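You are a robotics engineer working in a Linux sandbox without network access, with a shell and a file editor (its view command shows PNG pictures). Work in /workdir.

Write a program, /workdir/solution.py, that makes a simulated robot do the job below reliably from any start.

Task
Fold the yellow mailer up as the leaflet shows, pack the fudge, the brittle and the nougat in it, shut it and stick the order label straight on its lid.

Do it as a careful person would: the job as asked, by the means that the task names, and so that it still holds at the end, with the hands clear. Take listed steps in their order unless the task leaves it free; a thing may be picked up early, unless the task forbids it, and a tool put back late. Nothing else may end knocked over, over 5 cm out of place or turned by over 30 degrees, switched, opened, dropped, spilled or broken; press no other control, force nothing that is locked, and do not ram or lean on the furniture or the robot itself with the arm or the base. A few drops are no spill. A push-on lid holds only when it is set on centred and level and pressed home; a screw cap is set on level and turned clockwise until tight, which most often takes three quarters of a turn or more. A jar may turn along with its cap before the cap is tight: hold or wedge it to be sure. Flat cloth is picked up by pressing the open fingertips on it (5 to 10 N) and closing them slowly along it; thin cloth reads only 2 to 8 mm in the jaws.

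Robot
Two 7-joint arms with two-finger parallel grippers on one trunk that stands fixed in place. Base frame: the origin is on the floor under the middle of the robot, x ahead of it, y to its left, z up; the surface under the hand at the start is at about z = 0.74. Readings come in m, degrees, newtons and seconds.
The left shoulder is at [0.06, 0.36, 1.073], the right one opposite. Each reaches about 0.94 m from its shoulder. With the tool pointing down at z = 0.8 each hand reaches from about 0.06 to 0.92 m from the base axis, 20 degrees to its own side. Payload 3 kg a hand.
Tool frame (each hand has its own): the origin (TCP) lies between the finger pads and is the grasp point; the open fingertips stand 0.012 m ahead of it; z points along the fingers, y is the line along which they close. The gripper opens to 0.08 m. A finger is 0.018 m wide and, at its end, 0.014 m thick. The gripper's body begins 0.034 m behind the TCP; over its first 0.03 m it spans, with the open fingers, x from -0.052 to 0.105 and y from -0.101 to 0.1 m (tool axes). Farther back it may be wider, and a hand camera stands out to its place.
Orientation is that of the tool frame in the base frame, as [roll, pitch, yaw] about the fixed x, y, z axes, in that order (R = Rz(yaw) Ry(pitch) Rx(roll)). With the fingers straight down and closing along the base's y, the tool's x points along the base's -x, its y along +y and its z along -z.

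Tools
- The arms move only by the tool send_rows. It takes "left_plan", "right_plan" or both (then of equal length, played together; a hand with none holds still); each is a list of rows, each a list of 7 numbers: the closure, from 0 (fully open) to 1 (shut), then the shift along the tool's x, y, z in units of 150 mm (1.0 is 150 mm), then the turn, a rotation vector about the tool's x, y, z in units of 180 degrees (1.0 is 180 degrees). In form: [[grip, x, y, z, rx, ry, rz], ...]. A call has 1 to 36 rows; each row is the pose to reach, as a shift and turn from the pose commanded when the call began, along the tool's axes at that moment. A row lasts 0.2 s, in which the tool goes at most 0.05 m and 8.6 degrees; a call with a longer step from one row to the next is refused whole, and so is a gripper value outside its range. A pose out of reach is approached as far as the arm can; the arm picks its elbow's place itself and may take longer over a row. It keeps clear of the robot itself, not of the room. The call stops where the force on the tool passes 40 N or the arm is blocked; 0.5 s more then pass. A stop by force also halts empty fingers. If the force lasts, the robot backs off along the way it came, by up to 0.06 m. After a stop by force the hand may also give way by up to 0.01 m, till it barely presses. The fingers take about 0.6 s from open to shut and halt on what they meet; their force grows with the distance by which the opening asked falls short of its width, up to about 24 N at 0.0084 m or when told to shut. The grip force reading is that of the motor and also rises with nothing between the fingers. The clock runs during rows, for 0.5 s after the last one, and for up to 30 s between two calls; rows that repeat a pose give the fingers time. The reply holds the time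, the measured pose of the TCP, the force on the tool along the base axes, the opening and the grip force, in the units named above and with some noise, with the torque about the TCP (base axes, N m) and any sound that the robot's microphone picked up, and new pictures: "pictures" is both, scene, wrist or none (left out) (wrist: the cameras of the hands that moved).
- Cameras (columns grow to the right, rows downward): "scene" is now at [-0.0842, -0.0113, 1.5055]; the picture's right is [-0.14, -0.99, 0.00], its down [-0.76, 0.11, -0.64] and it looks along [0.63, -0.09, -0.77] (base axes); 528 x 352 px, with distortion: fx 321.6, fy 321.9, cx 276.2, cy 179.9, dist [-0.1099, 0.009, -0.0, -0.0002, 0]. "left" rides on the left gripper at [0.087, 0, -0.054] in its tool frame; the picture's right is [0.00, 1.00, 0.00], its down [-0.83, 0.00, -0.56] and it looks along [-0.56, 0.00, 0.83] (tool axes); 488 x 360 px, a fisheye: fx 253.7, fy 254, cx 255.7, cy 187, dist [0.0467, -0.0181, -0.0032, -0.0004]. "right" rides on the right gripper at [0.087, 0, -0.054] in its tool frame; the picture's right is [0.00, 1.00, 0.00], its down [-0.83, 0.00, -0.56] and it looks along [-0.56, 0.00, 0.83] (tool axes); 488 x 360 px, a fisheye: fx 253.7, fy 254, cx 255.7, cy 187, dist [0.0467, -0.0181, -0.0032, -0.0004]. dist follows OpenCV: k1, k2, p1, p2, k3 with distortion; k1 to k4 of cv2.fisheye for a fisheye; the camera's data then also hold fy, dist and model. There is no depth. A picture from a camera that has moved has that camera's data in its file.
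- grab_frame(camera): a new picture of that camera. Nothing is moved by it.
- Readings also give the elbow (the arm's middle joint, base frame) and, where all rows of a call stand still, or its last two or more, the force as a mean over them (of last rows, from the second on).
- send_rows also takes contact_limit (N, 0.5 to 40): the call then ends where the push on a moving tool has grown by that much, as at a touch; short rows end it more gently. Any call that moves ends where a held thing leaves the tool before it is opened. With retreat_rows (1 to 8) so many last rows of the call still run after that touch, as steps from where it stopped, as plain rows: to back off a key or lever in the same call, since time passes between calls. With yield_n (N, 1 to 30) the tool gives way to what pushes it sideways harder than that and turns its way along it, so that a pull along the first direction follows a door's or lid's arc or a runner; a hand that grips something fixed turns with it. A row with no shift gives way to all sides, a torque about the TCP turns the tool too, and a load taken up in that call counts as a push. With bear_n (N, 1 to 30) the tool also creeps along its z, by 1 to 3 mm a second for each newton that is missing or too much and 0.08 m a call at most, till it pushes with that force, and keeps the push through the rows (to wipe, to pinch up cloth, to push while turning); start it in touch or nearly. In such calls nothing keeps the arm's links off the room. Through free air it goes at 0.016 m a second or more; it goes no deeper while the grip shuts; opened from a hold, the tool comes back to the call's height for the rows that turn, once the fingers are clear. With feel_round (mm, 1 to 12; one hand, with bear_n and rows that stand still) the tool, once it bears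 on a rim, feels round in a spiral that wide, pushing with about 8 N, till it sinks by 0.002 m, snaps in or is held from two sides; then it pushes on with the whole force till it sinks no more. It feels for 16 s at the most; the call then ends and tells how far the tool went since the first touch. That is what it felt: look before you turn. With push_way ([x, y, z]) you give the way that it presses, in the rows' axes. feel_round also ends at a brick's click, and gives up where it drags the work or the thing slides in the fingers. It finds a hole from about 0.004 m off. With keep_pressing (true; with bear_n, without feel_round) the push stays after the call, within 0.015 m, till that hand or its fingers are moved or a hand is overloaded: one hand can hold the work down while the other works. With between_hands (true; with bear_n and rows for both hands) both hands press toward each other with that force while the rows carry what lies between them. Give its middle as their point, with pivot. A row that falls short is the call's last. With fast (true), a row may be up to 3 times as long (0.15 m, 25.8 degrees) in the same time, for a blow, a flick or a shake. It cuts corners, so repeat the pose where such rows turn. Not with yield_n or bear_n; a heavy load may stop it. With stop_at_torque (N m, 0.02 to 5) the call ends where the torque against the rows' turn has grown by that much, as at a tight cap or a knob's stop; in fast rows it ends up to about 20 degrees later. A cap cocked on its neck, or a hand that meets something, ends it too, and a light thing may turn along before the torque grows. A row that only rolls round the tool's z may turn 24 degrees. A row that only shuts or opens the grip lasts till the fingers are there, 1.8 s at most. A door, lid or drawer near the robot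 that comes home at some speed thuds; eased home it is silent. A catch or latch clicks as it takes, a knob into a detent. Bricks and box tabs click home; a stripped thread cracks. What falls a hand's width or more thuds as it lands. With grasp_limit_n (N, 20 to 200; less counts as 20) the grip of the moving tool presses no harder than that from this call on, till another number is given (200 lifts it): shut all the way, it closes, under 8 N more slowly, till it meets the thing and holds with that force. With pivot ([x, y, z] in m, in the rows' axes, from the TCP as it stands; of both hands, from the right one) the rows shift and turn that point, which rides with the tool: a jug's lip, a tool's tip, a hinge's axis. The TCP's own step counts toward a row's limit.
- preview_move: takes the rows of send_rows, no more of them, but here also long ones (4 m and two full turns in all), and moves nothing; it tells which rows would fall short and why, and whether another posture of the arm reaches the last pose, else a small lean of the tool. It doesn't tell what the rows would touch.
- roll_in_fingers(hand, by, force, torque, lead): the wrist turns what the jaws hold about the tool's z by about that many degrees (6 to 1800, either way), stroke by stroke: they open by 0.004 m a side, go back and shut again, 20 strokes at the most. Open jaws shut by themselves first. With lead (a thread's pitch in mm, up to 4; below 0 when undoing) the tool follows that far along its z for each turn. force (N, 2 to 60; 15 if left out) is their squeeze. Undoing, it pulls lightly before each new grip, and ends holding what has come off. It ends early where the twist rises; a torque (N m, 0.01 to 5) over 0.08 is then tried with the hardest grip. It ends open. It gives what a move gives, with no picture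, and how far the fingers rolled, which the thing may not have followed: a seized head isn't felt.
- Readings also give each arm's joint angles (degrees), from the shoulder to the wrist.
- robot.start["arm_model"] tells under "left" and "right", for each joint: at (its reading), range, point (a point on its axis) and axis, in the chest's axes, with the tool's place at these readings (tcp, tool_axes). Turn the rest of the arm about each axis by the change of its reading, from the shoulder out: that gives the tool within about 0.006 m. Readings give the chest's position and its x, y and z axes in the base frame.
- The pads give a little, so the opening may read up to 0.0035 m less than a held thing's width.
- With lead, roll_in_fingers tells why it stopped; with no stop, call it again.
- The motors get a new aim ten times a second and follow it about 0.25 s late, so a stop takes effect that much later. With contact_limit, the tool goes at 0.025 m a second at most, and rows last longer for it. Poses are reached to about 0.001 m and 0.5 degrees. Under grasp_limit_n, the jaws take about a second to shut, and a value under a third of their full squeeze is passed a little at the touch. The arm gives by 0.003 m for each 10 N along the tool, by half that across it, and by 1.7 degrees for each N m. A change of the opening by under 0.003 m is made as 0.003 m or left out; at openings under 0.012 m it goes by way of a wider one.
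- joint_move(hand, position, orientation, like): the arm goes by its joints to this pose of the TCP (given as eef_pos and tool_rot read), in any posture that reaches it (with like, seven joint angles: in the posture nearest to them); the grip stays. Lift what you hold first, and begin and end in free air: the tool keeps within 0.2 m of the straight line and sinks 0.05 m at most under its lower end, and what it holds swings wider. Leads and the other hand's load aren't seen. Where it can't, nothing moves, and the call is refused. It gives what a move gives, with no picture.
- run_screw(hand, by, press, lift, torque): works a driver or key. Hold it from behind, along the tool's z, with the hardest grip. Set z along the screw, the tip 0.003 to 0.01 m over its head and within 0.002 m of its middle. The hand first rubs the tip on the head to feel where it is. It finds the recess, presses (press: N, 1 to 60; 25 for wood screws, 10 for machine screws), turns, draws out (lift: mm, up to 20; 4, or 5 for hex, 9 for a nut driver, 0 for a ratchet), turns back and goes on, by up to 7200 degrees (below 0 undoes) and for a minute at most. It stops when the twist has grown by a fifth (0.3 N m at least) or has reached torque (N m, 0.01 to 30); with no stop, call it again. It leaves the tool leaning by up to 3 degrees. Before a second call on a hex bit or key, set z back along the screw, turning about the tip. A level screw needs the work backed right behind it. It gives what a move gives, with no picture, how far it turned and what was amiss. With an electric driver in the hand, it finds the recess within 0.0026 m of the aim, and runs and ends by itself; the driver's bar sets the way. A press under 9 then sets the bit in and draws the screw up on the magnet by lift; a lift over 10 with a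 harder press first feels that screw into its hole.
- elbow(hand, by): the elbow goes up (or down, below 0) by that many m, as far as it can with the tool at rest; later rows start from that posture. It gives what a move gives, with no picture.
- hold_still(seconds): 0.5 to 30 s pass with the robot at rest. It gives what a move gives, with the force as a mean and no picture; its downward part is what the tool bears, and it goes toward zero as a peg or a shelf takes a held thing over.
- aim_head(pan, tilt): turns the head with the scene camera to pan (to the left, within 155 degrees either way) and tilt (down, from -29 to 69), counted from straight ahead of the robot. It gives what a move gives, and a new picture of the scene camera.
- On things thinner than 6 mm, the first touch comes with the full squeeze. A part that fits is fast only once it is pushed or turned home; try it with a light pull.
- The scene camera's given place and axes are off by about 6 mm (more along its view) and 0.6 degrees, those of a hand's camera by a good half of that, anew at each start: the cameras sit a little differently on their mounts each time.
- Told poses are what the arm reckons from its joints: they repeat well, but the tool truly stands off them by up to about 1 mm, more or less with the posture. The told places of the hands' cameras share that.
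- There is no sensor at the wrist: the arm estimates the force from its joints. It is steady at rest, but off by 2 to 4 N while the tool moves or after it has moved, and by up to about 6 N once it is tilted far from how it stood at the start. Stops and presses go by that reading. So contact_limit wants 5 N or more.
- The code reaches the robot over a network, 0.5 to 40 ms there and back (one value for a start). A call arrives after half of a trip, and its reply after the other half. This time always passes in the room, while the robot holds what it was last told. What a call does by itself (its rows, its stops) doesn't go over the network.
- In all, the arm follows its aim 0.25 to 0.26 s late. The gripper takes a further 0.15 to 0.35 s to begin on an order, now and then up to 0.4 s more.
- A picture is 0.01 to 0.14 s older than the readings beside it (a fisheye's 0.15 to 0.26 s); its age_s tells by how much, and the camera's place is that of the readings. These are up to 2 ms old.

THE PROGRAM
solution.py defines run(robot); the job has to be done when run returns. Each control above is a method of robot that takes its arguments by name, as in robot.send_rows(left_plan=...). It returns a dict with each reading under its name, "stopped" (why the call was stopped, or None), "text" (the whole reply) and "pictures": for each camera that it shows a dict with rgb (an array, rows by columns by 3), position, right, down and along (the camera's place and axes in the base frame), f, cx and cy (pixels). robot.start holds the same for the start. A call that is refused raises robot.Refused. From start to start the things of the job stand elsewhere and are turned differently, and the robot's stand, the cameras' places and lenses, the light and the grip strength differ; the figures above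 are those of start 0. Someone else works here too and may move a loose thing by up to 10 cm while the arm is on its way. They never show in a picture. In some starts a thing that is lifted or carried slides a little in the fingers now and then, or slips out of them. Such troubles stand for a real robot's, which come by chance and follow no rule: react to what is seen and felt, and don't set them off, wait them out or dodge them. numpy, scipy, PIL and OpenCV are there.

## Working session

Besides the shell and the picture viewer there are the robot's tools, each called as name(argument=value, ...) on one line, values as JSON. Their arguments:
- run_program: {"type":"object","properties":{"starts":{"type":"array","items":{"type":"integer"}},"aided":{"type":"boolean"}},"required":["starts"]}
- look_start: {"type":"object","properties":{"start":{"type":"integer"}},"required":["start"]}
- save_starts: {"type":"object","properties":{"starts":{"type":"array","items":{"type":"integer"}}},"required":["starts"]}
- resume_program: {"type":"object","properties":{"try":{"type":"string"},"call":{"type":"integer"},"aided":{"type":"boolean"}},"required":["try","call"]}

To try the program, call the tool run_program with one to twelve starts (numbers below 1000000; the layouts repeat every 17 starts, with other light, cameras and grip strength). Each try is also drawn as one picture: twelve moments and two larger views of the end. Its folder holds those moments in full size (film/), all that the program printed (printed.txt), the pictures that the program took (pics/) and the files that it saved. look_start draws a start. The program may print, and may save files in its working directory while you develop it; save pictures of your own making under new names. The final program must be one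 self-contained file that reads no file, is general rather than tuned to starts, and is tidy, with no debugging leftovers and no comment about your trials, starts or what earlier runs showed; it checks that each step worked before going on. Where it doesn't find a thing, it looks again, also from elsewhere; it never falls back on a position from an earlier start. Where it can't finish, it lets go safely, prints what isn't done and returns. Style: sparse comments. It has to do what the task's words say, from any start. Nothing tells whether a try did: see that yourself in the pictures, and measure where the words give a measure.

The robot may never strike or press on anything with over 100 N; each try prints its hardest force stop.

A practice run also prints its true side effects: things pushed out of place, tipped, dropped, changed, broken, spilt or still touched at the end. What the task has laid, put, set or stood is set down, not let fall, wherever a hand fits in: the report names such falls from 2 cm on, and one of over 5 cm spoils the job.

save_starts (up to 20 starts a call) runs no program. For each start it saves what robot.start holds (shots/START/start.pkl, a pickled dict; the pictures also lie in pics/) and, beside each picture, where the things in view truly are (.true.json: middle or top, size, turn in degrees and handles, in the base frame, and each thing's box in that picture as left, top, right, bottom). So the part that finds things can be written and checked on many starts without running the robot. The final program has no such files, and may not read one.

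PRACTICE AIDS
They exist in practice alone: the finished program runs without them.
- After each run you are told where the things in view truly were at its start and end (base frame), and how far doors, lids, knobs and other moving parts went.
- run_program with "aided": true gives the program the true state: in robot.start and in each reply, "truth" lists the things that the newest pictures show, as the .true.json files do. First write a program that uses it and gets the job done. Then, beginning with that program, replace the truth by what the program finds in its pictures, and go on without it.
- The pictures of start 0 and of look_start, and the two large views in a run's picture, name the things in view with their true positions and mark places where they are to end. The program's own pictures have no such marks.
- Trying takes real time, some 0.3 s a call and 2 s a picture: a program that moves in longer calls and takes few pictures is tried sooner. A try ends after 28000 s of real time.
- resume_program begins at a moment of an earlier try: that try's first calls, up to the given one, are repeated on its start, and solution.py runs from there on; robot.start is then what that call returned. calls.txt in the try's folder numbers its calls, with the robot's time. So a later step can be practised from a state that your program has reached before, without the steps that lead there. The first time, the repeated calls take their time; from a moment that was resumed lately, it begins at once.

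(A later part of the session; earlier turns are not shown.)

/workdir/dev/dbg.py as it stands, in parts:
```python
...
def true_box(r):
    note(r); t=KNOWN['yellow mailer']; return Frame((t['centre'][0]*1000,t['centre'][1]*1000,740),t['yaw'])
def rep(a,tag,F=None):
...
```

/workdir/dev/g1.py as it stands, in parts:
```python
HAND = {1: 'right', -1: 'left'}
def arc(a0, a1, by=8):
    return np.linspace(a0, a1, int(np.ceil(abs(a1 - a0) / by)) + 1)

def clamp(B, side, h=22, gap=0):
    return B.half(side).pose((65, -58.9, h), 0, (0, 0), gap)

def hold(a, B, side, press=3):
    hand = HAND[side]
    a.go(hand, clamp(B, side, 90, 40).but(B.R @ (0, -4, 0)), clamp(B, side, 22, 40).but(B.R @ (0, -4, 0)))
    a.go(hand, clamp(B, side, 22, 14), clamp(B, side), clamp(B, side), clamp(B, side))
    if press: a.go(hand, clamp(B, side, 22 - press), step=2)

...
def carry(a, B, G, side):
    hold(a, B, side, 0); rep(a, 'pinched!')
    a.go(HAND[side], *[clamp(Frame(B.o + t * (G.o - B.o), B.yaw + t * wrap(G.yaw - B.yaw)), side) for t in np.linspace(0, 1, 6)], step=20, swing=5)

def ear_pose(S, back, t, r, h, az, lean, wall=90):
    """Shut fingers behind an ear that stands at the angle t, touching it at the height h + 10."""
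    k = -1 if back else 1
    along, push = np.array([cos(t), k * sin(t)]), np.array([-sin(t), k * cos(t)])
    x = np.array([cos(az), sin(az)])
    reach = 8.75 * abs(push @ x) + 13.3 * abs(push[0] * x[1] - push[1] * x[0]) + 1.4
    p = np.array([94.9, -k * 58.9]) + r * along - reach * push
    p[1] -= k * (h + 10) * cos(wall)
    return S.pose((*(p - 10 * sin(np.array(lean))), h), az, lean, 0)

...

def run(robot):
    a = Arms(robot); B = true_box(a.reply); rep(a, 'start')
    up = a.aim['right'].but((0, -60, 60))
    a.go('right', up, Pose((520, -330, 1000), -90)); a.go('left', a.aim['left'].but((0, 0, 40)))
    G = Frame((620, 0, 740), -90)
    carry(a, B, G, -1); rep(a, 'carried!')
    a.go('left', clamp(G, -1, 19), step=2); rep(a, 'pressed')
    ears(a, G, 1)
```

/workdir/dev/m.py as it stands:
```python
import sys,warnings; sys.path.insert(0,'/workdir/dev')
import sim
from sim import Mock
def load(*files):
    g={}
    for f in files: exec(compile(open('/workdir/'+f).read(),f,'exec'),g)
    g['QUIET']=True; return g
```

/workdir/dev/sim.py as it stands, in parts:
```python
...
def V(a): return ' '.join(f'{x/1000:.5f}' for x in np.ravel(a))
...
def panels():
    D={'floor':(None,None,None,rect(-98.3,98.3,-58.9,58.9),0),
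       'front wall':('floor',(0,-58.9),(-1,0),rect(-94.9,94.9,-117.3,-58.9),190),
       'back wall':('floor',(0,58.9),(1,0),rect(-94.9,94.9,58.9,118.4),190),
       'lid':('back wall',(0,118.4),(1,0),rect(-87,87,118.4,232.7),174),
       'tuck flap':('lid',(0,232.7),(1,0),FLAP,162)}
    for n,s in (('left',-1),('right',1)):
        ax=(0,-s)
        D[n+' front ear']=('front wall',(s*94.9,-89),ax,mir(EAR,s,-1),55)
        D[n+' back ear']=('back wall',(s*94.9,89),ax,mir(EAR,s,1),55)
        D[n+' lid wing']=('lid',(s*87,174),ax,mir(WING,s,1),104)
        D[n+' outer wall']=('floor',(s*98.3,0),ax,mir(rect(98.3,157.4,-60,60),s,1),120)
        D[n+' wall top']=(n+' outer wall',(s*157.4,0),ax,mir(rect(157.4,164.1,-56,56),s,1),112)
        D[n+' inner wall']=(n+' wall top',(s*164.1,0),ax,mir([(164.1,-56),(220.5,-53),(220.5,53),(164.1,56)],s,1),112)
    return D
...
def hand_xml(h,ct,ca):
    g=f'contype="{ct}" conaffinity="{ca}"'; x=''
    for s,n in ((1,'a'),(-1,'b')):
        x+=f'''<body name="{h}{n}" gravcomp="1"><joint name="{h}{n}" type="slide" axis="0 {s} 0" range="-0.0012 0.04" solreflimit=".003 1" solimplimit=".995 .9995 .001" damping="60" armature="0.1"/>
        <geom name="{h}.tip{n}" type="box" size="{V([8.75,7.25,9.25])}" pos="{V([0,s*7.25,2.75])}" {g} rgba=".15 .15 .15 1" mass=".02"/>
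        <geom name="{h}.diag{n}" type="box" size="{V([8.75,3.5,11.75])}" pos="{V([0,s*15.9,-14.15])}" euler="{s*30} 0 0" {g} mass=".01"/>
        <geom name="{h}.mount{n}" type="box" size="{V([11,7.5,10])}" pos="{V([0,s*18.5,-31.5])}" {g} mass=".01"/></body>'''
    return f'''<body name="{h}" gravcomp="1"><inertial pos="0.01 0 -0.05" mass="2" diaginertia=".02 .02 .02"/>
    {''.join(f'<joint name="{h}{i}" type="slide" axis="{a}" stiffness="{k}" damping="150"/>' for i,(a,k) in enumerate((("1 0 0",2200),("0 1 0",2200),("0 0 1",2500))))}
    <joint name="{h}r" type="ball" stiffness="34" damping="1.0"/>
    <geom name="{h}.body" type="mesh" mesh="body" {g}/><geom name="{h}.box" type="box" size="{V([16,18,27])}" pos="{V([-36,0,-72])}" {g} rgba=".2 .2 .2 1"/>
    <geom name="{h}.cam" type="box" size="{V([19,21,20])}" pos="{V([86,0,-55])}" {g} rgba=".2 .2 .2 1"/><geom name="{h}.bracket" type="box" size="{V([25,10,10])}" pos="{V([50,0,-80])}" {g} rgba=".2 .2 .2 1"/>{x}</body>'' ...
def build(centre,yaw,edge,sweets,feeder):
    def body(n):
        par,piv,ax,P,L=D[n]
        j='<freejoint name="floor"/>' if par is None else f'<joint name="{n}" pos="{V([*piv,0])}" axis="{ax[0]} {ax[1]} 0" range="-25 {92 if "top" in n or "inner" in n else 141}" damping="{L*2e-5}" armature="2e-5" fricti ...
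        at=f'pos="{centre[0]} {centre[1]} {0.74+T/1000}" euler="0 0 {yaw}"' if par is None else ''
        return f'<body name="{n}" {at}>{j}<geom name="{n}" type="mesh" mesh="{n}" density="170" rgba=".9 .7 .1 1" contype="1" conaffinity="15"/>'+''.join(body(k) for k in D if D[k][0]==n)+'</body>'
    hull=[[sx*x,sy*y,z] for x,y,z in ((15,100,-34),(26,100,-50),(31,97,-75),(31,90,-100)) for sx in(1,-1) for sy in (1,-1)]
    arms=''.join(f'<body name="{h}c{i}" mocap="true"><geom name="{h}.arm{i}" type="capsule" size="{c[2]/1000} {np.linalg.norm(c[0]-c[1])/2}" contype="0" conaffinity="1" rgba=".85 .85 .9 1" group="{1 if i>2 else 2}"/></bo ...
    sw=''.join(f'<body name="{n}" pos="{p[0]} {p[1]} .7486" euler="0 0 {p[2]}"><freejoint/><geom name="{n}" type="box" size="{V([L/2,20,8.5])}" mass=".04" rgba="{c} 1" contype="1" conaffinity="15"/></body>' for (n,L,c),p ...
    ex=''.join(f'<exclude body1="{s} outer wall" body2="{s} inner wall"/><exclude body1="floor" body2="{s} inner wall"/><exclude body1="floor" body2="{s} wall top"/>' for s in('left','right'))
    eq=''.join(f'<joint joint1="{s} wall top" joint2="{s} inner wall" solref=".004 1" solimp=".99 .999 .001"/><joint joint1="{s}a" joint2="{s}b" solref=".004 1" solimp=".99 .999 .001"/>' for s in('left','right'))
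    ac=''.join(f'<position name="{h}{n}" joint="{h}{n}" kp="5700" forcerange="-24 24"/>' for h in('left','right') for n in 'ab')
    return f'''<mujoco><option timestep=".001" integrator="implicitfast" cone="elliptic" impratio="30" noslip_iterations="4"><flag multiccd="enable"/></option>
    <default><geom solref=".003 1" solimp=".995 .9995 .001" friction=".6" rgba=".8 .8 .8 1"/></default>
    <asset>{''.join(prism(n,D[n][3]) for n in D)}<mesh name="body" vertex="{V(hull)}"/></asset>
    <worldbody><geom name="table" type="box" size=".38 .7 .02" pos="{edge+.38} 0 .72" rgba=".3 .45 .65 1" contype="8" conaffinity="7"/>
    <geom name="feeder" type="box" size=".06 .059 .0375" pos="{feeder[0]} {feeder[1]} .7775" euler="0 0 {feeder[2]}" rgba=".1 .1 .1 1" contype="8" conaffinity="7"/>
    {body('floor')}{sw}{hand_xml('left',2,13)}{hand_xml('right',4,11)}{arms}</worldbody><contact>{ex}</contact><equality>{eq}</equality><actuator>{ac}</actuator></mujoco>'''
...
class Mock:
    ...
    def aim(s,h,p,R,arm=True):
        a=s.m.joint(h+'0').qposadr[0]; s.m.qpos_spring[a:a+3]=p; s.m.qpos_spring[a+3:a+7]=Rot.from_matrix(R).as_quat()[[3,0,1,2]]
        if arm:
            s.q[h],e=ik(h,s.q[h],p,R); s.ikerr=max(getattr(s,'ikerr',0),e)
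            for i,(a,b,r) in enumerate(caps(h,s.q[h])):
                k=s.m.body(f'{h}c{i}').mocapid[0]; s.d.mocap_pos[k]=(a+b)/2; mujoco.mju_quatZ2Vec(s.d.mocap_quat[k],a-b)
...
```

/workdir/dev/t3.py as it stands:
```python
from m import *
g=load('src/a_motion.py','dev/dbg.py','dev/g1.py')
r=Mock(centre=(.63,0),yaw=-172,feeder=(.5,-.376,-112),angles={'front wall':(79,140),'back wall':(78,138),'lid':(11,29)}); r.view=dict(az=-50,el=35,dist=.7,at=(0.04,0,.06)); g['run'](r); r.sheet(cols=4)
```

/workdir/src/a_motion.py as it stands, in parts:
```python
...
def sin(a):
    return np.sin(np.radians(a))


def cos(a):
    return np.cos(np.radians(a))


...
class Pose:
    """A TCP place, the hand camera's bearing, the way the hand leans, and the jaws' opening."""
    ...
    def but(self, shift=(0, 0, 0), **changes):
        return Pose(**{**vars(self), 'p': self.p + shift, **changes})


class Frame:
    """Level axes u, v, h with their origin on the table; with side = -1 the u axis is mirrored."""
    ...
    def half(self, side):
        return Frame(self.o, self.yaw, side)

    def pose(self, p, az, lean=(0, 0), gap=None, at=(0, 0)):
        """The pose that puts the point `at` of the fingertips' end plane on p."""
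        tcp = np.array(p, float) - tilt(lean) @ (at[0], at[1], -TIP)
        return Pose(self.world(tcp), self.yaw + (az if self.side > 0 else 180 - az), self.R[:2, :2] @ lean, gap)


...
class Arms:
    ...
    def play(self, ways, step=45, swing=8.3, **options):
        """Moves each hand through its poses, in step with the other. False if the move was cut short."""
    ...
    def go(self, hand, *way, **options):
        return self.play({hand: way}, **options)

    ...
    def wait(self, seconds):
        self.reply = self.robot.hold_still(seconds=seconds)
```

View /workdir/v/a.png

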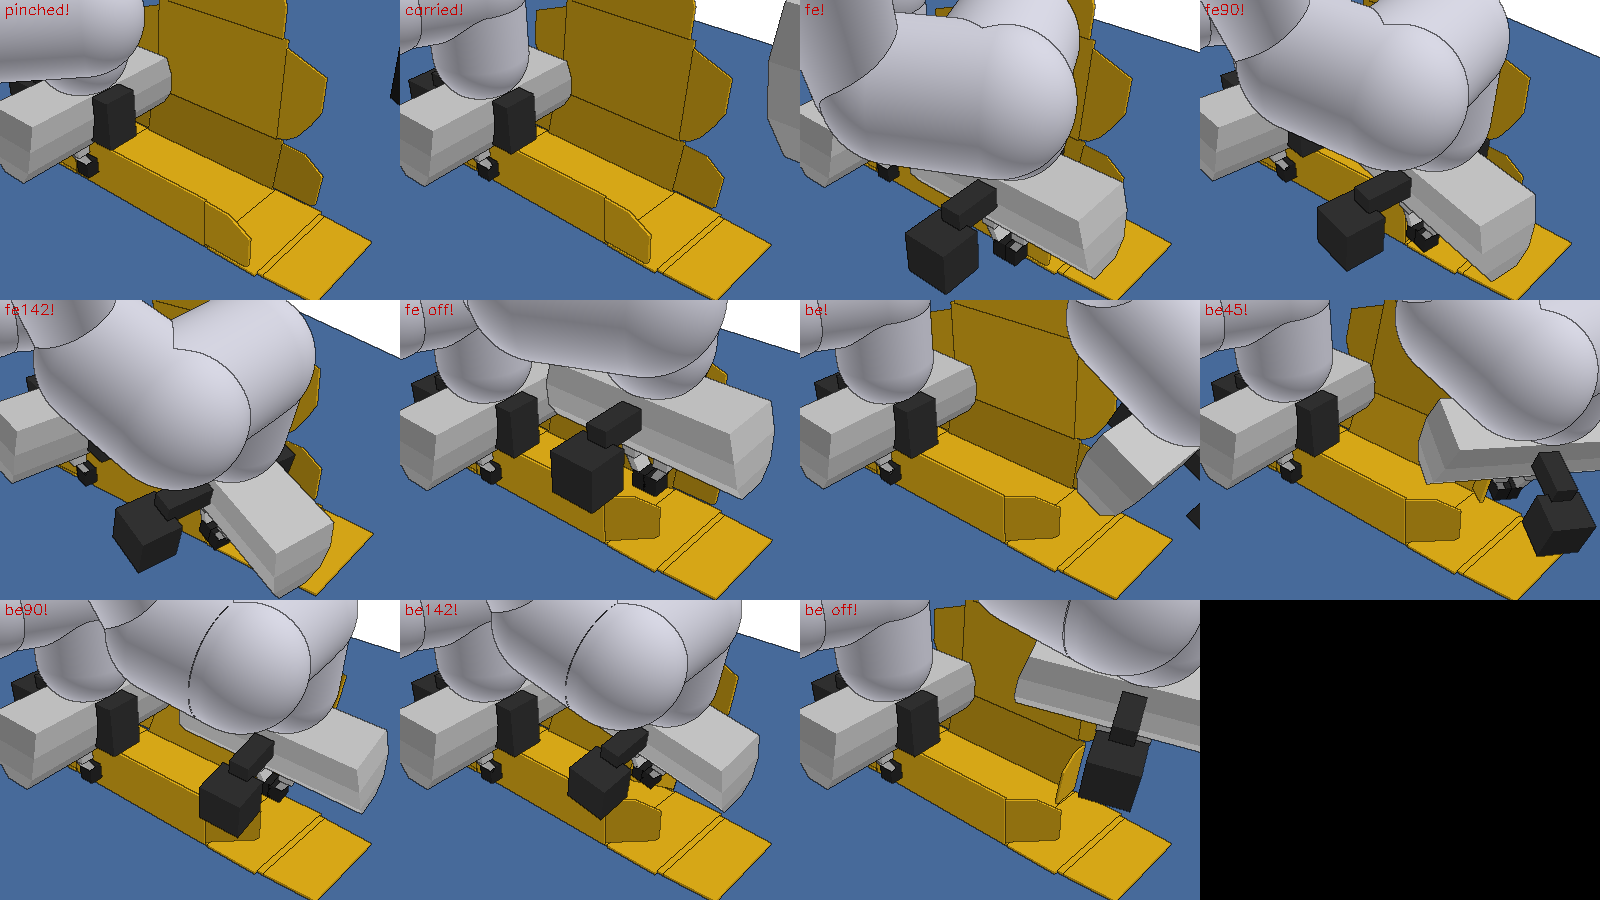

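```bash
cd /workdir; python - <<'E'
s=open('dev/g1.py').read()
old=s[s.index('def ear_pose'):s.index('def run')]
new='''def ear_pose(S, k, t, r, h, az, lean, gap, wall=90):
    """The outer or hind fingertip behind an ear (k = 1 front, -1 back) that stands at the angle t."""
    along, push = np.array([cos(t), k * sin(t)]), np.array([-sin(t), k * cos(t)])
    x, y = np.array([cos(az), sin(az)]), np.array([-sin(az), cos(az)])
    p = np.array([94.9, -k * 58.9]) + r * along - (8.75 * abs(push @ x) + 6.65 * abs(push @ y) + 1.4) * push
    p[1] -= k * (h + 8) * cos(wall)
    return S.pose((*(p - 8 * sin(np.array(lean))), h), az, lean, gap, at=y * (gap / 2 + 6.65))

def ears(a, B, side):
    S, hand = B.half(side), HAND[side]
    b = lambda t: ear_pose(S, -1, t, np.interp(t, (0, 50, 140), (48, 38, 34)), np.interp(t, (0, 60), (28, 37)), np.interp(t, (10, 80), (0, -85)),
                           (np.interp(t, (10, 80), (22, 0)), np.interp(t, (10, 80), (0, -10))), np.interp(t, (10, 70), (76, 30)), 78)
    a.go(hand, b(-15).but(S.R @ (30, 0, 70)), b(-15)); rep(a, 'be!')
    for t0, t1 in ((-15, 45), (45, 90), (90, 142)):
        a.go(hand, *map(b, arc(t0, t1, 8)[1:])); rep(a, 'be%d!' % t1)
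    a.wait(3)
    a.go(hand, *map(b, arc(130, 75, 12)), b(75).but(S.R @ (10, -10, 50))); rep(a, 'be off!')
    f = lambda t: ear_pose(S, 1, t, 30, 37, 0, (0, 0), 76)
    a.go(hand, f(-25).but((0, 0, 50)), f(-25)); rep(a, 'fe!')
    for t0, t1 in ((-25, 90), (90, 142)):
        a.go(hand, *map(f, arc(t0, t1, 10)[1:])); rep(a, 'fe%d!' % t1)
    a.wait(3)
    a.go(hand, *map(f, arc(130, 60, 12)), f(60).but((0, 0, 60))); rep(a, 'fe off!')

'''
s=s.replace(old,new).replace('h=22','h=26').replace(', 22',', 26').replace('22 - press','26 - press').replace('-1, 19)','-1, 23)')
open('dev/g1.py','w').write(s)
E
cd dev; python t3.py | cut -c1-260
```

```text
start 0.3 fw=79 bw=78 l=11 [630,-0,742 y-172.0 t0]   
pinched! 11.0 fw=90 bw=76 l=10 [630,-0,742 y-172.0 t0]  L[-64.9,-58.9,38.2] F[0.1,-0.1,0.0] g2.8/24  
carried! 15.7 fw=87 bw=76 l=10 low=0.7 row=-0.8 [620,-0,746 y-90.1 t3]  L[-65.3,-58.9,38.2] F[-0.1,0.2,-0.1] g2.8/24  L.tipa>front wall:21.7 L.tipb>front wall:19.0
pressed 16.6 fw=88 bw=76 l=10 low=0.6 row=-0.7 [620,-0,745 y-90.0 t2]  L[-65.4,-58.9,35.2] F[0.1,-0.3,-0.0] g2.8/24  L.tipa>front wall:28.1 L.tipb>front wall:20.9
be! 18.7 fw=88 bw=76 l=10 low=0.6 row=-0.7 [620,-0,745 y-90.0 t2]  L[-65.3,-58.9,35.2] F[0.1,-0.3,-0.0] g2.8/24 R[139.8,44.0,39.3] F[0.0,0.0,0.0] g76.0/0  
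be45! 21.6 fw=86 bw=83 l=10 low=1.1 rbe=41 rlw=-1.0 row=-0.7 [620,0,748 y-89.8 t4]  L[-65.5,-58.8,35.1] F[-1.2,-0.5,-0.2] g2.8/24 R[109.6,22.6,48.6] F[1.3,0.6,-0.2] g49.4/1  L.tipa>front wall:28.2 L.tipb>front wall:29.6 R.body>right lid wing:3.9 L.body>front w
be90! 24.1 fw=86 bw=79 l=10 low=-0.5 rbe=88 [620,1,746 y-89.9 t4]  L[-64.8,-58.7,34.9] F[-0.9,-0.4,-0.7] g2.8/24 R[83.3,29.7,48.9] F[1.0,0.3,0.4] g30.1/0  L.body>front wall:23.6 L.tipa>front wall:14.9 L.tipb>front wall:21.3 R.box>right lid wing:0.6 R.cam>front
be142! 26.0 fw=86 bw=76 l=10 rbe=118 [623,7,746 y-88.3 t4]  L[-64.8,-58.7,35.0] F[-11.1,3.2,-1.0] g2.8/24 R[66.5,28.4,49.0] F[11.2,-3.2,0.7] g30.2/1  L.tipa>front wall:30.4 L.tipb>front wall:16.5 L.body>front wall:12.9 R.cam>front wall:4.4 L.body>right.body:9.
be off! 31.1 fw=86 bw=75 l=10 rbe=68 [620,0,746 y-89.9 t4]  L[-64.8,-58.6,35.2] F[-0.1,-0.1,-0.0] g2.8/24 R[102.1,20.1,98.9] F[0.0,0.0,0.0] g30.0/0  L.body>front wall:19.3 L.tipa>front wall:21.4 L.tipb>front wall:16.7 R.cam>front wall:4.2 L.body>right.body:8.5
fe! 34.2 fw=86 bw=75 l=10 rbe=68 [620,0,746 y-90.0 t4]  L[-64.7,-58.7,35.2] F[-0.0,-0.1,-0.0] g2.8/24 R[117.7,-126.1,49.2] F[0.0,0.0,0.0] g76.0/0  L.body>front wall:11.0 L.tipa>front wall:15.2 L.tipb>front wall:15.2 GAP 21 box/body
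fe90! 37.1 fw=85 bw=75 l=10 rfe=88 rbe=67 [620,1,746 y-89.9 t4]  L[-64.5,-58.8,35.2] F[-0.7,0.1,0.1] g2.9/24 R[106.1,-73.8,49.2] F[0.7,0.1,-0.1] g76.0/0  L.body>front wall:25.5 L.tipa>front wall:30.3 L.tipb>front wall:33.0 R.diagb>right front ear:4.6
fe142! 38.8 fw=86 bw=75 l=10 rfe=139 rbe=67 [620,1,746 y-90.0 t4]  L[-64.3,-58.8,35.2] F[-1.6,-0.3,-0.1] g2.8/24 R[80.7,-75.2,49.2] F[1.4,0.5,0.0] g76.1/0  L.body>front wall:20.2 L.tipa>front wall:30.2 L.tipb>front wall:20.8 R.diagb>right front ear:0.7
fe off! 44.1 fw=86 bw=75 l=10 rfe=81 rbe=67 [620,1,746 y-90.1 t4]  L[-64.4,-58.7,35.2] F[-0.2,-0.2,-0.0] g2.8/24 R[121.3,-83.1,109.2] F[0.0,0.0,0.0] g76.0/0  L.body>front wall:14.4 L.tipa>front wall:17.0 L.tipb>front wall:31.6
```

```bash
cd /workdir; python - <<'E'
s=open('dev/g1.py').read()
s=s.replace("return B.half(side).pose((65, -58.9, h), 0, (0, 0), gap)","return B.half(side).pose((76, -58.9, h), 0, (8, 0), gap)")
s=s.replace("np.interp(t, (10, 70), (76, 30))","np.interp(t, (10, 70), (76, 26))")
new='''def rolled(B, side, t, h=26):
    """The holder's pose with the blank tipped by t about the side crease next to it."""
    u, z = 98.3 - 22.3 * cos(t) + h * sin(t), 22.3 * sin(t) + h * cos(t)
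    return B.half(side).pose((u, -58.9, z), 0, (8 + t, 0), 0)

def wall_pose(S, t, roll=0, bite=11, push=2):
    """Shut fingers that carry the edge of the straight side strip at the angle t."""
    lean = np.interp(t, (30, 95), (32, 5))
    base = np.array([-98.3 + 196.6 * cos(roll), 1.4 + 196.6 * sin(roll)])
    edge = base + (123.7 - push) * np.array([cos(t + roll), sin(t + roll)]) + 1.4 * np.array([sin(t), -cos(t)])
    along = max(t, 90 - lean)
    u, h = edge - bite * np.array([cos(along), sin(along)])
    return S.pose((u, -5, h), -90, (lean, 0), 0, at=(-13.3, 0))

def over_pose(S, k, r, gap, t=91):
    """The inner fingertip on the inner wall, which is folded over by k."""
    d = lambda x: np.array([cos(x), sin(x)])
    u, h = (98.3, 1.4) + 59.1 * d(t) + 6.7 * d(t + k / 2) + r * d(t + k) + 1.4 * d(t + k - 90)
    return S.pose((u, -5, h), -90, (np.interp(k, (0, 60), (5, 0)), 0), gap, at=(-13.3 - gap / 2, 0))

def side_wall(a, B, side):
    S, hand, other = B.half(side), HAND[side], HAND[-side]
    a.play({hand: [wall_pose(S, 0, 7, push=-15).but((0, 0, 80)), wall_pose(S, 0, 7, push=-15)], other: [rolled(B, -side, 7)]}); rep(a, 'rolled!')
    a.go(hand, wall_pose(S, -1, 7), step=5); rep(a, 'under!')
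    a.play({hand: [wall_pose(S, t, np.interp(t, (15, 45), (7, 0))) for t in arc(0, 45, 3)], other: [rolled(B, -side, np.interp(t, (15, 45), (7, 0))) for t in arc(0, 45, 3)]}); rep(a, 's45!')
    a.go(other, clamp(B, -side, 23), step=2)
    a.go(hand, *[wall_pose(S, t) for t in arc(45, 92, 5)[1:]]); rep(a, 's92!')
    a.go(hand, *[over_pose(S, k, 44, 0) for k in arc(10, 65, 8)]); rep(a, 'k65!')
    a.go(hand, *[over_pose(S, k, 46, g) for k, g in ((65, 0), (65, 15), (65, 30), (68, 42), (70, 42), (70, 42))]); rep(a, 'open!')
    at = lambda u, h, gap: S.pose((u, -5, h), -90, (0, 0), gap)
    a.go(hand, at(80, 64, 42), step=5); rep(a, 'flat!')
    a.go(hand, at(80, 22, 42), step=6); rep(a, 'down!')
    for u, gap in ((85, 32), (90, 22), (93, 16), (95, 10), (95, 0)):
        a.go(hand, at(u, 22, a.aim[hand].gap), at(u, 22, gap), at(u, 22, gap)); rep(a, 'g%d!' % gap)
    a.go(hand, at(95, 22, 30), at(95, 22, 30), at(95, 90, 30)); rep(a, 'done!')

'''
s=s.replace("def run(",new+"def run(")+"    side_wall(a, G, 1)\n"
open('dev/g1.py','w').write(s)
s=open('dev/sim.py').read()
s=s.replace('forcerange="-24 24"','forcerange="-10 10"').replace('''{g} rgba=".15 .15 .15 1" mass=".02"''','''{g} rgba=".15 .15 .15 1" mass=".02" solref=".008 1" priority="1"''').replace("""'<freejoint name="floor"/>'""","""'<joint type="free" name="floor" armature="3e-5"/>'""")
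open('dev/sim.py','w').write(s)
E
cd dev; sed -i 's/az=-50,el=35,dist=.7,at=(0.04,0,.06)/az=-88,el=8,dist=.8,at=(0.06,0,.07)/; s/r.sheet(cols=4)/r.shots=r.shots[-14:]; r.sheet(cols=5)/' t3.py; python t3.py | sed -E 's/L.tip[ab]>front wall:[0-9.]+//g' | cut -c1-280
```

```text
start 0.3 fw=79 bw=78 l=11 [630,-0,742 y-172.0 t0]   
pinched! 11.2 fw=90 bw=76 l=10 [630,0,742 y-172.0 t0]  L[-77.5,-58.9,38.1] F[0.1,0.1,0.0] g2.7/10   
carried! 15.9 fw=85 bw=75 l=10 row=-0.7 [620,0,747 y-90.0 t5]  L[-77.6,-58.7,38.1] F[0.0,-0.2,-0.0] g2.1/10   
pressed 16.8 fw=86 bw=75 l=10 row=-0.7 [620,0,746 y-90.0 t3]  L[-77.6,-58.8,35.1] F[0.0,-0.3,-0.0] g2.7/10  L.body>front wall:7.0
be! 18.9 fw=86 bw=75 l=10 row=-0.7 [620,0,746 y-90.0 t3]  L[-77.6,-58.8,35.1] F[0.0,-0.3,-0.0] g2.7/10 R[140.3,44.1,39.3] F[0.0,0.0,0.0] g76.0/0  L.body>front wall:5.8
be45! 21.8 fw=87 bw=83 l=10 low=2.6 rbe=39 rlw=-0.6 row=-0.7 [620,-1,750 y-89.9 t4]  L[-78.9,-58.7,35.0] F[-1.1,-0.4,-0.2] g2.8/10 R[109.1,23.8,48.7] F[1.0,0.5,-0.2] g47.0/0  L.body>front wall:10.4   R.body>right lid wing:3.8
be90! 24.3 fw=88 bw=77 l=10 low=2.4 rbe=64 row=-0.7 [620,14,748 y-89.9 t3]  L[-68.9,-58.9,34.1] F[-11.5,-0.1,-2.4] g2.8/10 R[103.6,29.5,49.6] F[11.8,0.1,2.3] g26.1/0  L.body>front wall:2.6   R.body>right lid wing:0.1 R.box>right lid wing:0.6 R.cam>front wall:13.1 R.cam>right fron
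be142! 26.2 fw=90 bw=76 l=10 low=2.5 lwt=0.5 liw=0.5 rbe=62 rlw=-0.7 row=-0.7 [622,42,748 y-88.4 t3]  L[-42.2,-58.7,34.7] F[-11.5,1.7,-0.9] g3.1/10 R[105.0,30.2,49.4] F[12.2,-1.4,1.8] g26.1/0    R.cam>front wall:14.9 R.cam>right front ear:7.2 R.box>right lid wing:0.2 GAP 23 box/b
be off! 31.3 fw=88 bw=76 l=10 low=2.4 rbe=33 row=-0.8 [620,36,748 y-90.0 t3]  L[-41.5,-58.9,35.1] F[0.0,-0.1,-0.0] g2.7/10 R[139.8,20.4,99.0] F[0.0,0.0,0.0] g26.0/0    R.cam>front wall:11.6 R.cam>right front ear:1.7 R.box>right lid wing:0.1 L.cam>left front ear:0.1 GAP 23 box/bod
fe! 34.4 fw=89 bw=76 l=10 low=2.5 lwt=0.8 liw=0.8 rbe=33 row=-0.6 [620,35,752 y-90.1 t4]  L[-42.5,-59.0,35.1] F[0.1,-0.1,0.0] g2.8/10 R[152.7,-126.0,49.2] F[0.0,0.0,0.0] g76.0/0    L.cam>left front ear:2.7 L.body>front wall:10.4
fe90! 37.3 fw=89 bw=76 l=10 low=2.5 lwt=0.8 liw=0.8 rbe=33 row=-0.6 [620,35,752 y-90.1 t4]  L[-42.5,-58.9,35.1] F[0.1,-0.1,0.0] g2.8/10 R[140.3,-73.2,49.2] F[0.0,0.0,0.0] g76.0/0  L.body>front wall:8.9
fe142! 39.0 fw=89 bw=77 l=10 low=2.5 lwt=0.8 liw=0.8 rbe=33 row=-0.7 [620,35,752 y-90.1 t4]  L[-42.5,-58.9,35.1] F[0.1,-0.1,0.0] g2.8/10 R[113.9,-75.3,49.2] F[0.0,0.0,0.0] g76.0/0  L.body>front wall:10.1
fe off! 44.3 fw=89 bw=77 l=10 low=2.5 lwt=0.9 liw=0.9 rbe=33 row=-0.6 [620,35,752 y-90.1 t4]  L[-42.4,-59.0,35.1] F[-0.0,-0.0,0.0] g2.8/10 R[155.9,-83.4,109.2] F[0.0,0.0,0.0] g76.0/0  L.body>front wall:10.1
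rolled! 48.2 fw=90 bw=81 l=11 low=2.6 lwt=4.7 liw=4.7 rbe=33 row=-0.6 [620,37,766 y-90.1 t10]  L[-44.3,-59.0,43.7] F[3.0,-0.1,8.7] g2.8/10 R[283.0,-4.4,34.8] F[0.0,0.0,0.0] g0.0/10  L.body>front wall:14.0 L.cam>left front ear:6.5
under! 49.5 fw=90 bw=81 l=11 low=2.6 lwt=4.8 liw=4.8 rbe=33 row=-0.6 [620,37,766 y-90.1 t10]  L[-44.3,-58.9,43.7] F[3.3,-0.3,8.4] g2.8/10 R[266.4,-4.4,30.7] F[0.0,0.0,0.0] g0.0/10  L.body>front wall:8.7 L.cam>left front ear:5.4
s45! 53.2 fw=87 bw=76 l=10 low=2.5 lwt=0.7 liw=0.7 rbe=33 row=-0.7 [620,35,753 y-90.0 t5]  L[-42.6,-58.8,38.1] F[-0.2,0.1,-0.0] g2.8/10 R[233.0,-5.0,81.8] F[0.0,0.0,0.0] g0.0/10  L.body>front wall:10.2 L.cam>left front ear:5.2
s92! 56.6 fw=89 bw=76 l=10 low=2.5 lwt=0.7 liw=0.7 rbe=33 row=-0.7 [620,35,751 y-90.0 t4]  L[-42.5,-58.9,35.1] F[0.2,-0.2,0.0] g2.8/10 R[145.5,-4.9,122.8] F[0.0,0.0,0.0] g0.0/10  L.body>front wall:11.1  L.cam>left front ear:2.2
k65! 58.7 fw=89 bw=76 l=10 low=2.5 lwt=0.8 liw=0.8 rbe=33 row=-0.7 [620,35,751 y-90.1 t4]  L[-42.5,-58.9,35.1] F[0.2,-0.2,0.0] g2.8/10 R[102.3,-4.7,97.5] F[0.0,0.0,0.0] g0.0/10  L.cam>left front ear:1.7 L.body>front wall:1.8 GAP 15 box/body
open! 60.4 fw=89 bw=76 l=10 low=2.5 lwt=0.8 liw=0.8 rbe=33 row=-0.8 [620,35,752 y-90.1 t4]  L[-42.5,-58.9,35.1] F[0.1,-0.1,0.0] g2.8/10 R[119.6,-4.7,94.4] F[0.0,0.0,0.0] g42.0/0  L.body>front wall:8.7 L.cam>left front ear:0.7 GAP 14 box/body
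flat! 61.7 fw=89 bw=76 l=10 low=2.5 lwt=0.8 liw=0.8 rbe=33 row=-0.8 [620,35,752 y-90.1 t4]  L[-42.5,-58.9,35.1] F[0.1,-0.1,0.0] g2.8/10 R[115.0,-4.7,76.2] F[0.0,0.0,0.0] g42.0/0  L.body>front wall:7.2 GAP 21 box/body
down! 63.6 fw=89 bw=76 l=10 low=2.5 lwt=0.8 liw=0.8 rbe=33 row=-1.8 [620,35,751 y-90.1 t4]  L[-42.5,-58.9,35.1] F[0.1,-0.1,-0.1] g2.8/10 R[115.0,-4.7,34.3] F[0.1,-0.0,0.1] g42.0/0  L.body>front wall:7.7 GAP 16 box/body
g32! 64.7 fw=89 bw=76 l=10 low=2.5 lwt=0.8 liw=0.8 rbe=33 row=-1.8 [620,35,751 y-90.1 t4]  L[-42.6,-58.9,35.1] F[0.1,-0.1,-0.1] g2.8/10 R[120.0,-4.7,34.3] F[0.0,0.0,0.1] g32.0/0  L.body>front wall:8.8 GAP 19 box/body
g22! 65.8 fw=89 bw=76 l=10 low=2.5 lwt=0.8 liw=0.8 rbe=33 row=-1.8 [620,35,751 y-90.1 t4]  L[-42.6,-58.9,35.1] F[0.1,-0.1,-0.1] g2.8/10 R[125.0,-4.7,34.3] F[0.0,0.0,0.1] g22.0/0  L.body>front wall:9.3 GAP 23 box/body
g16! 66.9 fw=89 bw=76 l=10 low=2.5 lwt=0.8 liw=0.8 rbe=33 row=-1.8 [620,35,751 y-90.1 t4]  L[-42.6,-58.9,35.1] F[0.1,-0.1,-0.1] g2.8/10 R[128.0,-4.7,34.3] F[0.0,0.0,0.1] g16.0/0  L.body>front wall:9.5 GAP 26 box/body
g10! 68.0 fw=89 bw=76 l=10 low=2.5 lwt=0.8 liw=0.8 rbe=33 row=-1.8 [620,35,751 y-90.1 t4]  L[-42.6,-58.9,35.1] F[0.1,-0.1,-0.1] g2.8/10 R[130.0,-4.7,34.3] F[0.0,0.0,0.1] g10.0/0  L.body>front wall:9.4 GAP 28 box/body
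g0! 69.1 fw=89 bw=76 l=10 low=2.5 lwt=0.8 liw=0.8 rbe=33 row=-1.5 [620,35,751 y-90.1 t4]  L[-42.6,-58.9,35.1] F[0.0,-0.1,-0.0] g2.8/10 R[130.0,-4.7,34.2] F[0.0,0.0,0.1] g0.0/10  L.body>front wall:9.1 GAP 29 box/body
done! 70.4 fw=89 bw=76 l=10 low=2.5 lwt=0.8 liw=0.8 rbe=33 row=-0.5 [620,35,752 y-90.1 t4]  L[-42.6,-59.0,35.1] F[0.0,-0.1,0.0] g2.8/10 R[130.0,-4.8,102.2] F[0.0,0.0,0.0] g30.0/0  L.body>front wall:9.0 GAP 29 box/body
```

```bash
cd /workdir; python - <<'E'
s=open('dev/sim.py').read()
s=s.replace('forcerange="-10 10"','forcerange="-24 24"').replace(''' solref=".008 1" priority="1"''','').replace("""'<joint type="free" name="floor" armature="3e-5"/>'""","""'<freejoint name="floor"/>'""")
s=s.replace('''        return f'<body name="{n}" {at}>{j}<geom name="{n}" type="mesh" mesh="{n}" density''','''        Q=np.array(P); shape=f'type="box" size="{V([*np.ptp(Q,axis=0)/2,T])}" pos="{V([*Q.mean(0),0])}"' if n in('front wall','back wall','lid','floor') else f'type="mesh" mesh="{n}"'
        return f'<body name="{n}" {at}>{j}<geom name="{n}" {shape} density''')
open('dev/sim.py','w').write(s)
E
cd dev; cat > t4.py <<'E'
from m import *
g=load('src/a_motion.py','dev/dbg.py','dev/g1.py'); globals().update({k:v for k,v in g.items() if k[0]!='_'})
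for ns,imp in ((4,30),(0,30),(0,100)):
    r=Mock(centre=(.63,0),yaw=-172,feeder=(.5,-.376,-112),angles={'front wall':(79,140),'back wall':(78,138),'lid':(11,29)}); r.m.opt.noslip_iterations=ns; r.m.opt.impratio=imp
    a=Arms(r); B=true_box(a.reply); a.go('right',Pose((520,-330,1000),-90)); carry(a,B,Frame((620,0,740),-90),-1); rep(a,'c'); a.wait(10); rep(a,'w')
E
python t4.py | cut -c1-200
```

```text
pinched! 10.1 fw=90 bw=76 l=10 [630,0,742 y-172.0 t0]  L[-77.5,-59.0,38.1] F[-0.2,-0.1,0.0] g2.8/24  
c 14.8 fw=90 bw=77 l=10 [620,0,742 y-90.0 t0]  L[-77.6,-59.0,38.1] F[-0.2,0.3,0.0] g2.8/24  
w 24.8 fw=90 bw=77 l=10 [620,0,742 y-90.0 t0]  L[-77.5,-59.0,38.1] F[-0.1,0.3,0.0] g2.8/24  
pinched! 10.1 fw=90 bw=76 l=10 [630,0,742 y-172.0 t0]  L[-77.4,-59.0,38.1] F[-0.0,-0.1,0.0] g2.8/24  
c 14.8 fw=90 bw=76 l=10 [620,0,742 y-90.0 t0]  L[-77.5,-59.0,38.1] F[-0.2,0.3,0.0] g2.8/24  
w 24.8 fw=90 bw=76 l=10 [620,0,742 y-90.0 t0]  L[-77.4,-59.0,38.1] F[-0.1,0.2,0.0] g2.8/24  
pinched! 10.1 fw=90 bw=76 l=10 [630,0,742 y-172.0 t0]  L[-77.5,-59.0,38.1] F[-0.0,-0.1,0.0] g2.8/24  
c 14.8 fw=90 bw=76 l=10 [620,0,742 y-90.0 t0]  L[-77.5,-59.0,38.1] F[-0.2,0.3,0.0] g2.8/24  L.tipa>front wall:8.5 L.tipb>front wall:8.9
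w 24.8 fw=90 bw=76 l=10 [620,0,742 y-89.9 t0]  L[-77.6,-58.9,38.1] F[-0.1,0.2,0.0] g2.8/24  
```

```bash
cd /workdir/dev; cat > f.sh <<'E'
#!/bin/bash
python $* | sed -E 's/[LR].tip[ab]>front wall:[0-9.]+//g; s/ g2.8\/24//; s/ L\[-7[0-9.,-]*\] F/ L/; s/ +/ /g' | cut -c1-250
E
chmod +x f.sh; ./f.sh t3.py
```

```text
start 0.3 fw=79 bw=78 l=11 [630,-0,742 y-172.0 t0] 
pinched! 11.2 fw=90 bw=76 l=10 [630,0,742 y-172.0 t0] L[-0.1,-0.1,0.1] 
carried! 15.9 fw=90 bw=77 l=10 [620,0,742 y-90.0 t0] L[-0.2,0.3,0.0] 
pressed 16.8 fw=90 bw=76 l=10 [620,0,741 y-90.0 t0] L[-0.2,0.3,7.0] 
be! 18.9 fw=90 bw=77 l=10 [620,0,742 y-90.0 t0] L[-0.1,0.3,7.0] R[140.4,43.7,39.3] F[0.0,0.0,0.0] g76.0/0 
be45! 21.8 fw=90 bw=80 l=9 low=0.5 rbe=42 rlw=-1.7 row=-0.7 [620,1,742 y-89.7 t0] L[-2.0,0.1,7.2] R[111.2,22.6,48.6] F[2.0,0.3,-0.5] g47.1/1 R.body>right lid wing:6.6
be90! 24.3 fw=90 bw=76 l=10 rbe=88 [620,1,741 y-89.9 t0] L[-0.8,-0.0,6.7] R[85.2,29.3,48.8] F[0.8,-0.2,0.4] g26.1/0 R.body>right lid wing:0.4 R.box>right lid wing:0.6
be142! 26.2 fw=90 bw=72 l=10 rbe=138 [620,1,741 y-89.7 t0] L[-1.1,0.1,6.8] R[57.8,34.3,48.9] F[1.2,-0.4,0.6] g26.2/1 R.box>right lid wing:0.6 GAP 15 body/body
be off! 31.3 fw=90 bw=76 l=10 rbe=81 [620,1,742 y-89.8 t0] L[-1.0,-0.0,6.6] R[104.5,19.7,99.0] F[0.0,0.0,0.0] g26.0/0 R.box>right lid wing:0.2 GAP 18 body/body
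fe! 34.4 fw=90 bw=77 l=10 rbe=81 [620,1,742 y-89.8 t0] L[-0.9,-0.1,6.6] R[117.7,-127.0,49.2] F[0.0,0.0,0.0] g76.0/0 
fe90! 37.3 fw=90 bw=77 l=10 rfe=88 rbe=81 [620,1,742 y-89.7 t0] L[-0.9,0.0,6.5] R[105.8,-74.7,49.2] F[0.7,-0.5,0.0] g75.9/0 R.diagb>right front ear:3.2
fe142! 39.0 fw=90 bw=77 l=10 rfe=140 rbe=81 [620,1,741 y-89.9 t0] L[-0.9,-0.2,6.6] R[79.9,-75.6,49.2] F[1.4,0.5,-0.0] g76.1/0 R.diagb>right front ear:0.0
fe off! 44.3 fw=90 bw=77 l=10 rfe=82 rbe=81 [620,0,742 y-90.1 t0] L[-0.8,-0.3,6.7] R[121.1,-83.3,109.2] F[0.0,0.0,0.0] g76.0/0 
rolled! 48.2 fw=90 bw=78 l=10 low=2.5 lwt=2.1 liw=2.1 rfe=82 rbe=81 row=-0.6 [620,1,752 y-90.0 t5] L[-80.6,-58.9,41.7] F[2.3,-0.2,3.4] R[247.3,-4.9,34.8] F[0.0,0.0,0.0] g0.0/22 
under! 49.5 fw=90 bw=77 l=10 low=2.5 lwt=0.6 liw=0.6 rfe=82 rbe=81 rwt=2.2 riw=2.2 [620,5,749 y-89.9 t4] L[-80.0,-58.9,40.3] F[-5.2,-0.7,-0.3] R[237.2,-4.9,30.9] F[5.6,0.7,0.5] g0.0/22 
s45! 53.2 fw=90 bw=77 l=10 low=-0.7 rfe=82 rbe=81 [620,1,742 y-89.9 t0] L[-1.1,-0.1,1.2] R[198.7,-5.4,81.8] F[0.0,0.0,0.0] g0.0/22 
s92! 56.6 fw=90 bw=77 l=10 rfe=82 rbe=81 [620,1,742 y-89.9 t0] L[-1.4,-0.0,6.0] R[111.2,-5.3,122.8] F[0.0,0.0,0.0] g0.0/22 
k65! 58.7 fw=90 bw=77 l=10 rfe=82 rbe=81 [620,1,742 y-89.9 t0] L[-1.4,-0.1,6.1] R[68.0,-5.2,97.5] F[0.0,0.0,0.0] g0.0/22 GAP 15 box/body
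open! 60.4 fw=90 bw=77 l=10 rfe=82 rbe=81 [620,1,742 y-89.9 t0] L[-1.4,-0.1,6.1] R[85.4,-5.2,94.4] F[0.0,0.0,0.0] g42.0/0 GAP 13 box/body
flat! 61.7 fw=90 bw=77 l=10 rfe=82 rbe=81 [620,1,742 y-89.9 t0] L[-1.3,-0.1,6.1] R[80.8,-5.2,76.2] F[0.0,0.0,0.0] g42.0/0 GAP 21 box/body
down! 63.4 fw=91 bw=77 l=10 rfe=82 rbe=81 [621,1,741 y-90.0 t0] L[-0.1,-0.6,-0.2] R[80.9,-3.6,56.7] F[0.0,0.2,2.3] g42.0/0 force R.tipb>right front ear:37.5 GAP 17 box/body
g32! 64.1 fw=92 bw=77 l=11 rfe=79 rbe=80 [621,1,742 y-89.8 t0] L[-0.1,-0.2,-0.1] R[82.8,-2.8,55.8] F[0.0,0.3,1.4] g42.0/0 force R.tipb>right front ear:41.0 GAP 18 box/body
g22! 64.8 fw=92 bw=77 l=11 rfe=80 rbe=80 [620,1,742 y-89.6 t0] L[-0.2,-0.1,0.0] R[85.1,-2.5,55.0] F[0.0,0.0,0.0] g42.0/0 force R.tipb>right front ear:38.3 GAP 19 box/body
g16! 65.9 fw=92 bw=77 l=11 rfe=84 rbe=80 [620,1,742 y-89.6 t0] L[-0.2,-0.1,0.0] R[94.2,-6.2,34.2] F[0.0,0.0,0.0] g16.0/0 GAP 24 box/body
g10! 67.0 fw=92 bw=76 l=11 rfe=85 rbe=80 [620,1,742 y-89.6 t0] L[-0.2,-0.1,0.0] R[96.2,-6.2,34.2] F[0.1,0.0,0.0] g10.0/0 GAP 28 box/body
g0! 68.1 fw=92 bw=77 l=10 rfe=90 rbe=80 [621,1,742 y-89.7 t0] L[0.8,0.1,-0.1] R[95.4,-6.1,34.2] F[-0.5,0.1,0.1] g2.8/24 R.tipb>right front ear:21.2 R.tipa>right front ear:13.9 GAP 28 box/body
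done! 69.4 fw=92 bw=76 l=10 rfe=82 rbe=80 [621,1,742 y-89.7 t0] L[0.3,0.1,0.0] R[95.9,-6.1,102.2] F[0.0,0.0,0.0] g30.0/0 GAP 28 box/body
```

```bash
cd /workdir; python - <<'E'
s=open('dev/g1.py').read()
old=s[s.index('def wall_pose'):s.index('def over_pose')]
s=s.replace(old,'''def wall_pose(S, t, push=2):
    """Shut fingers that carry the edge of the straight side strip at the angle t."""
    lean, az, bite = np.interp(t, (10, 30, 60, 95), (20, 25, 20, 5)), np.interp(t, (35, 75), (0, -90)), np.interp(t, (10, 35), (14, 11))
    edge = (98.3, 1.4) + (123.7 - push) * np.array([cos(t), sin(t)]) + 1.4 * np.array([sin(t), -cos(t)])
    along = max(t, 90 - lean)
    u, h = edge - bite * np.array([cos(along), sin(along)])
    return S.pose((u, -5, h), az, (lean, 0), 0, at=(-8.75 * abs(cos(az)) - 13.3 * abs(sin(az)), 0))

''')
old=s[s.index('    a.play({hand: [wall_pose(S, 0, 7'):s.index("    a.go(hand, *[wall_pose(S, t) for t in arc(45, 92")]
s=s.replace(old,'''    a.go(other, rolled(B, -side, 9).but((0, 0, 2)), step=3, swing=3); rep(a, 'rolled!')
    a.go(hand, wall_pose(S, 10, -20).but((0, 0, 80)), wall_pose(S, 10, -20), wall_pose(S, 10, -8), wall_pose(S, 10)); rep(a, 'under!')
    a.go(other, clamp(B, -side), clamp(B, -side, 23), step=3, swing=2); rep(a, 'lowered!')
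    a.go(hand, *[wall_pose(S, t) for t in arc(10, 45, 3)[1:]]); rep(a, 's45!')
''')
open('dev/g1.py','w').write(s)
E
cd dev; ./f.sh t3.py | tail -15
```

```text
rolled! 45.6 fw=90 bw=78 l=10 low=2.5 lwt=2.1 liw=2.1 rfe=82 rbe=81 row=-0.6 [620,1,757 y-90.0 t7] L[-81.5,-58.8,44.3] F[2.4,-0.0,3.9] R[121.9,-83.5,109.2] F[0.0,0.0,0.0] g76.0/0 
under! 47.7 fw=90 bw=78 l=10 low=2.5 lwt=1.9 liw=1.9 rfe=82 rbe=81 row=-0.6 [620,2,757 y-90.1 t6] L[-81.3,-59.0,43.8] F[1.8,-0.2,2.5] R[227.7,-4.5,16.5] F[0.0,0.0,0.0] g0.0/22 
lowered! 49.4 fw=90 bw=76 l=10 rfe=82 rbe=81 row=4.7 rwt=3.6 riw=3.6 [620,2,742 y-90.0 t0] L[-3.0,-0.4,6.2] R[228.2,-4.8,16.4] F[1.6,0.2,-0.1] g0.0/22 
s45! 52.3 fw=90 bw=77 l=10 rfe=82 rbe=81 row=27 rwt=16 riw=16 [620,1,741 y-89.9 t0] L[-2.7,-0.7,6.3] R[200.0,-5.6,82.5] F[1.5,-0.6,-0.0] g0.0/22 
s92! 56.0 fw=90 bw=76 l=10 rfe=89 rbe=87 row=83 rwt=9 riw=9 [620,1,741 y-89.8 t0] L[-2.2,-0.2,6.4] R[112.0,-5.6,122.9] F[0.5,-0.2,0.4] g0.0/22 
k65! 58.1 fw=90 bw=76 l=10 rfe=90 rbe=92 row=91 rwt=32 riw=32 [620,1,741 y-89.8 t0] L[-2.3,-0.2,6.3] R[68.7,-5.5,98.4] F[0.3,-0.1,2.3] g0.0/22 GAP 16 box/body
open! 59.8 fw=90 bw=77 l=10 rfe=90 rbe=92 row=91 rwt=35 riw=35 [620,1,741 y-89.8 t0] L[-2.2,-0.2,6.3] R[86.3,-5.5,95.1] F[1.0,-0.0,1.7] g41.8/0 GAP 14 box/body
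flat! 61.1 fw=90 bw=78 l=10 rfe=90 rbe=93 row=91 rwt=46 riw=46 [620,1,741 y-89.8 t0] L[-2.2,-0.3,6.2] R[81.9,-5.5,77.3] F[1.3,-0.1,2.8] g41.8/1 GAP 22 box/body
down! 63.0 fw=90 bw=80 l=11 rfe=89 rbe=89 row=88 rwt=70 riw=70 [620,1,741 y-89.8 t0] L[-2.2,-0.2,6.2] R[80.3,-5.5,36.9] F[-2.2,0.1,6.9] g42.4/1 GAP 16 box/body
g32! 64.1 fw=90 bw=80 l=11 rfe=89 rbe=89 row=88 rwt=73 riw=73 [620,-0,741 y-90.1 t0] L[1.3,0.3,6.2] R[83.0,-5.2,35.9] F[-3.3,-0.6,4.3] g36.7/13 GAP 17 box/body
g22! 65.2 fw=90 bw=80 l=11 rfe=89 rbe=89 row=88 rwt=75 riw=75 [620,-2,741 y-90.2 t0] L[3.8,0.7,6.3] R[85.3,-5.3,35.9] F[-6.2,-1.1,4.2] g31.9/24 R.tipb>right outer wall:19.9 R.tipa>right inner wall:14.9 GAP 19 box/body
g16! 66.3 fw=90 bw=80 l=11 rfe=89 rbe=89 row=88 rwt=76 riw=76 [620,-2,741 y-90.2 t0] L[4.8,0.8,6.3] R[85.7,-5.3,35.9] F[-10.7,-1.1,4.2] g31.2/24 R.tipb>right outer wall:18.9 R.tipa>right inner wall:13.3 GAP 21 box/body
g10! 67.4 fw=90 bw=80 l=11 rfe=89 rbe=89 row=88 rwt=76 riw=76 [620,-3,741 y-90.3 t0] L[6.5,1.0,6.4] R[86.0,-5.2,35.9] F[-12.6,-1.2,4.1] g30.4/24 R.tipb>right outer wall:17.0 R.tipa>right inner wall:26.3 GAP 21 box/body
g0! 68.5 fw=90 bw=80 l=11 rfe=89 rbe=89 row=88 rwt=76 riw=76 [620,-3,741 y-90.3 t0] L[6.5,1.0,6.4] R[86.2,-5.1,35.9] F[-12.4,-1.0,4.3] g29.9/24 R.tipb>right outer wall:17.8 R.tipa>right inner wall:25.6 GAP 22 box/body
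done! 69.8 fw=90 bw=77 l=11 rfe=86 rbe=81 row=50 rwt=42 riw=42 [620,-2,741 y-90.1 t0] L[4.1,0.4,6.3] R[93.1,-4.9,102.2] F[0.0,0.0,0.0] g30.0/0 R.tipb>right outer wall:12.7 R.tipa>right inner wall:16.4 GAP 22 box/body
```

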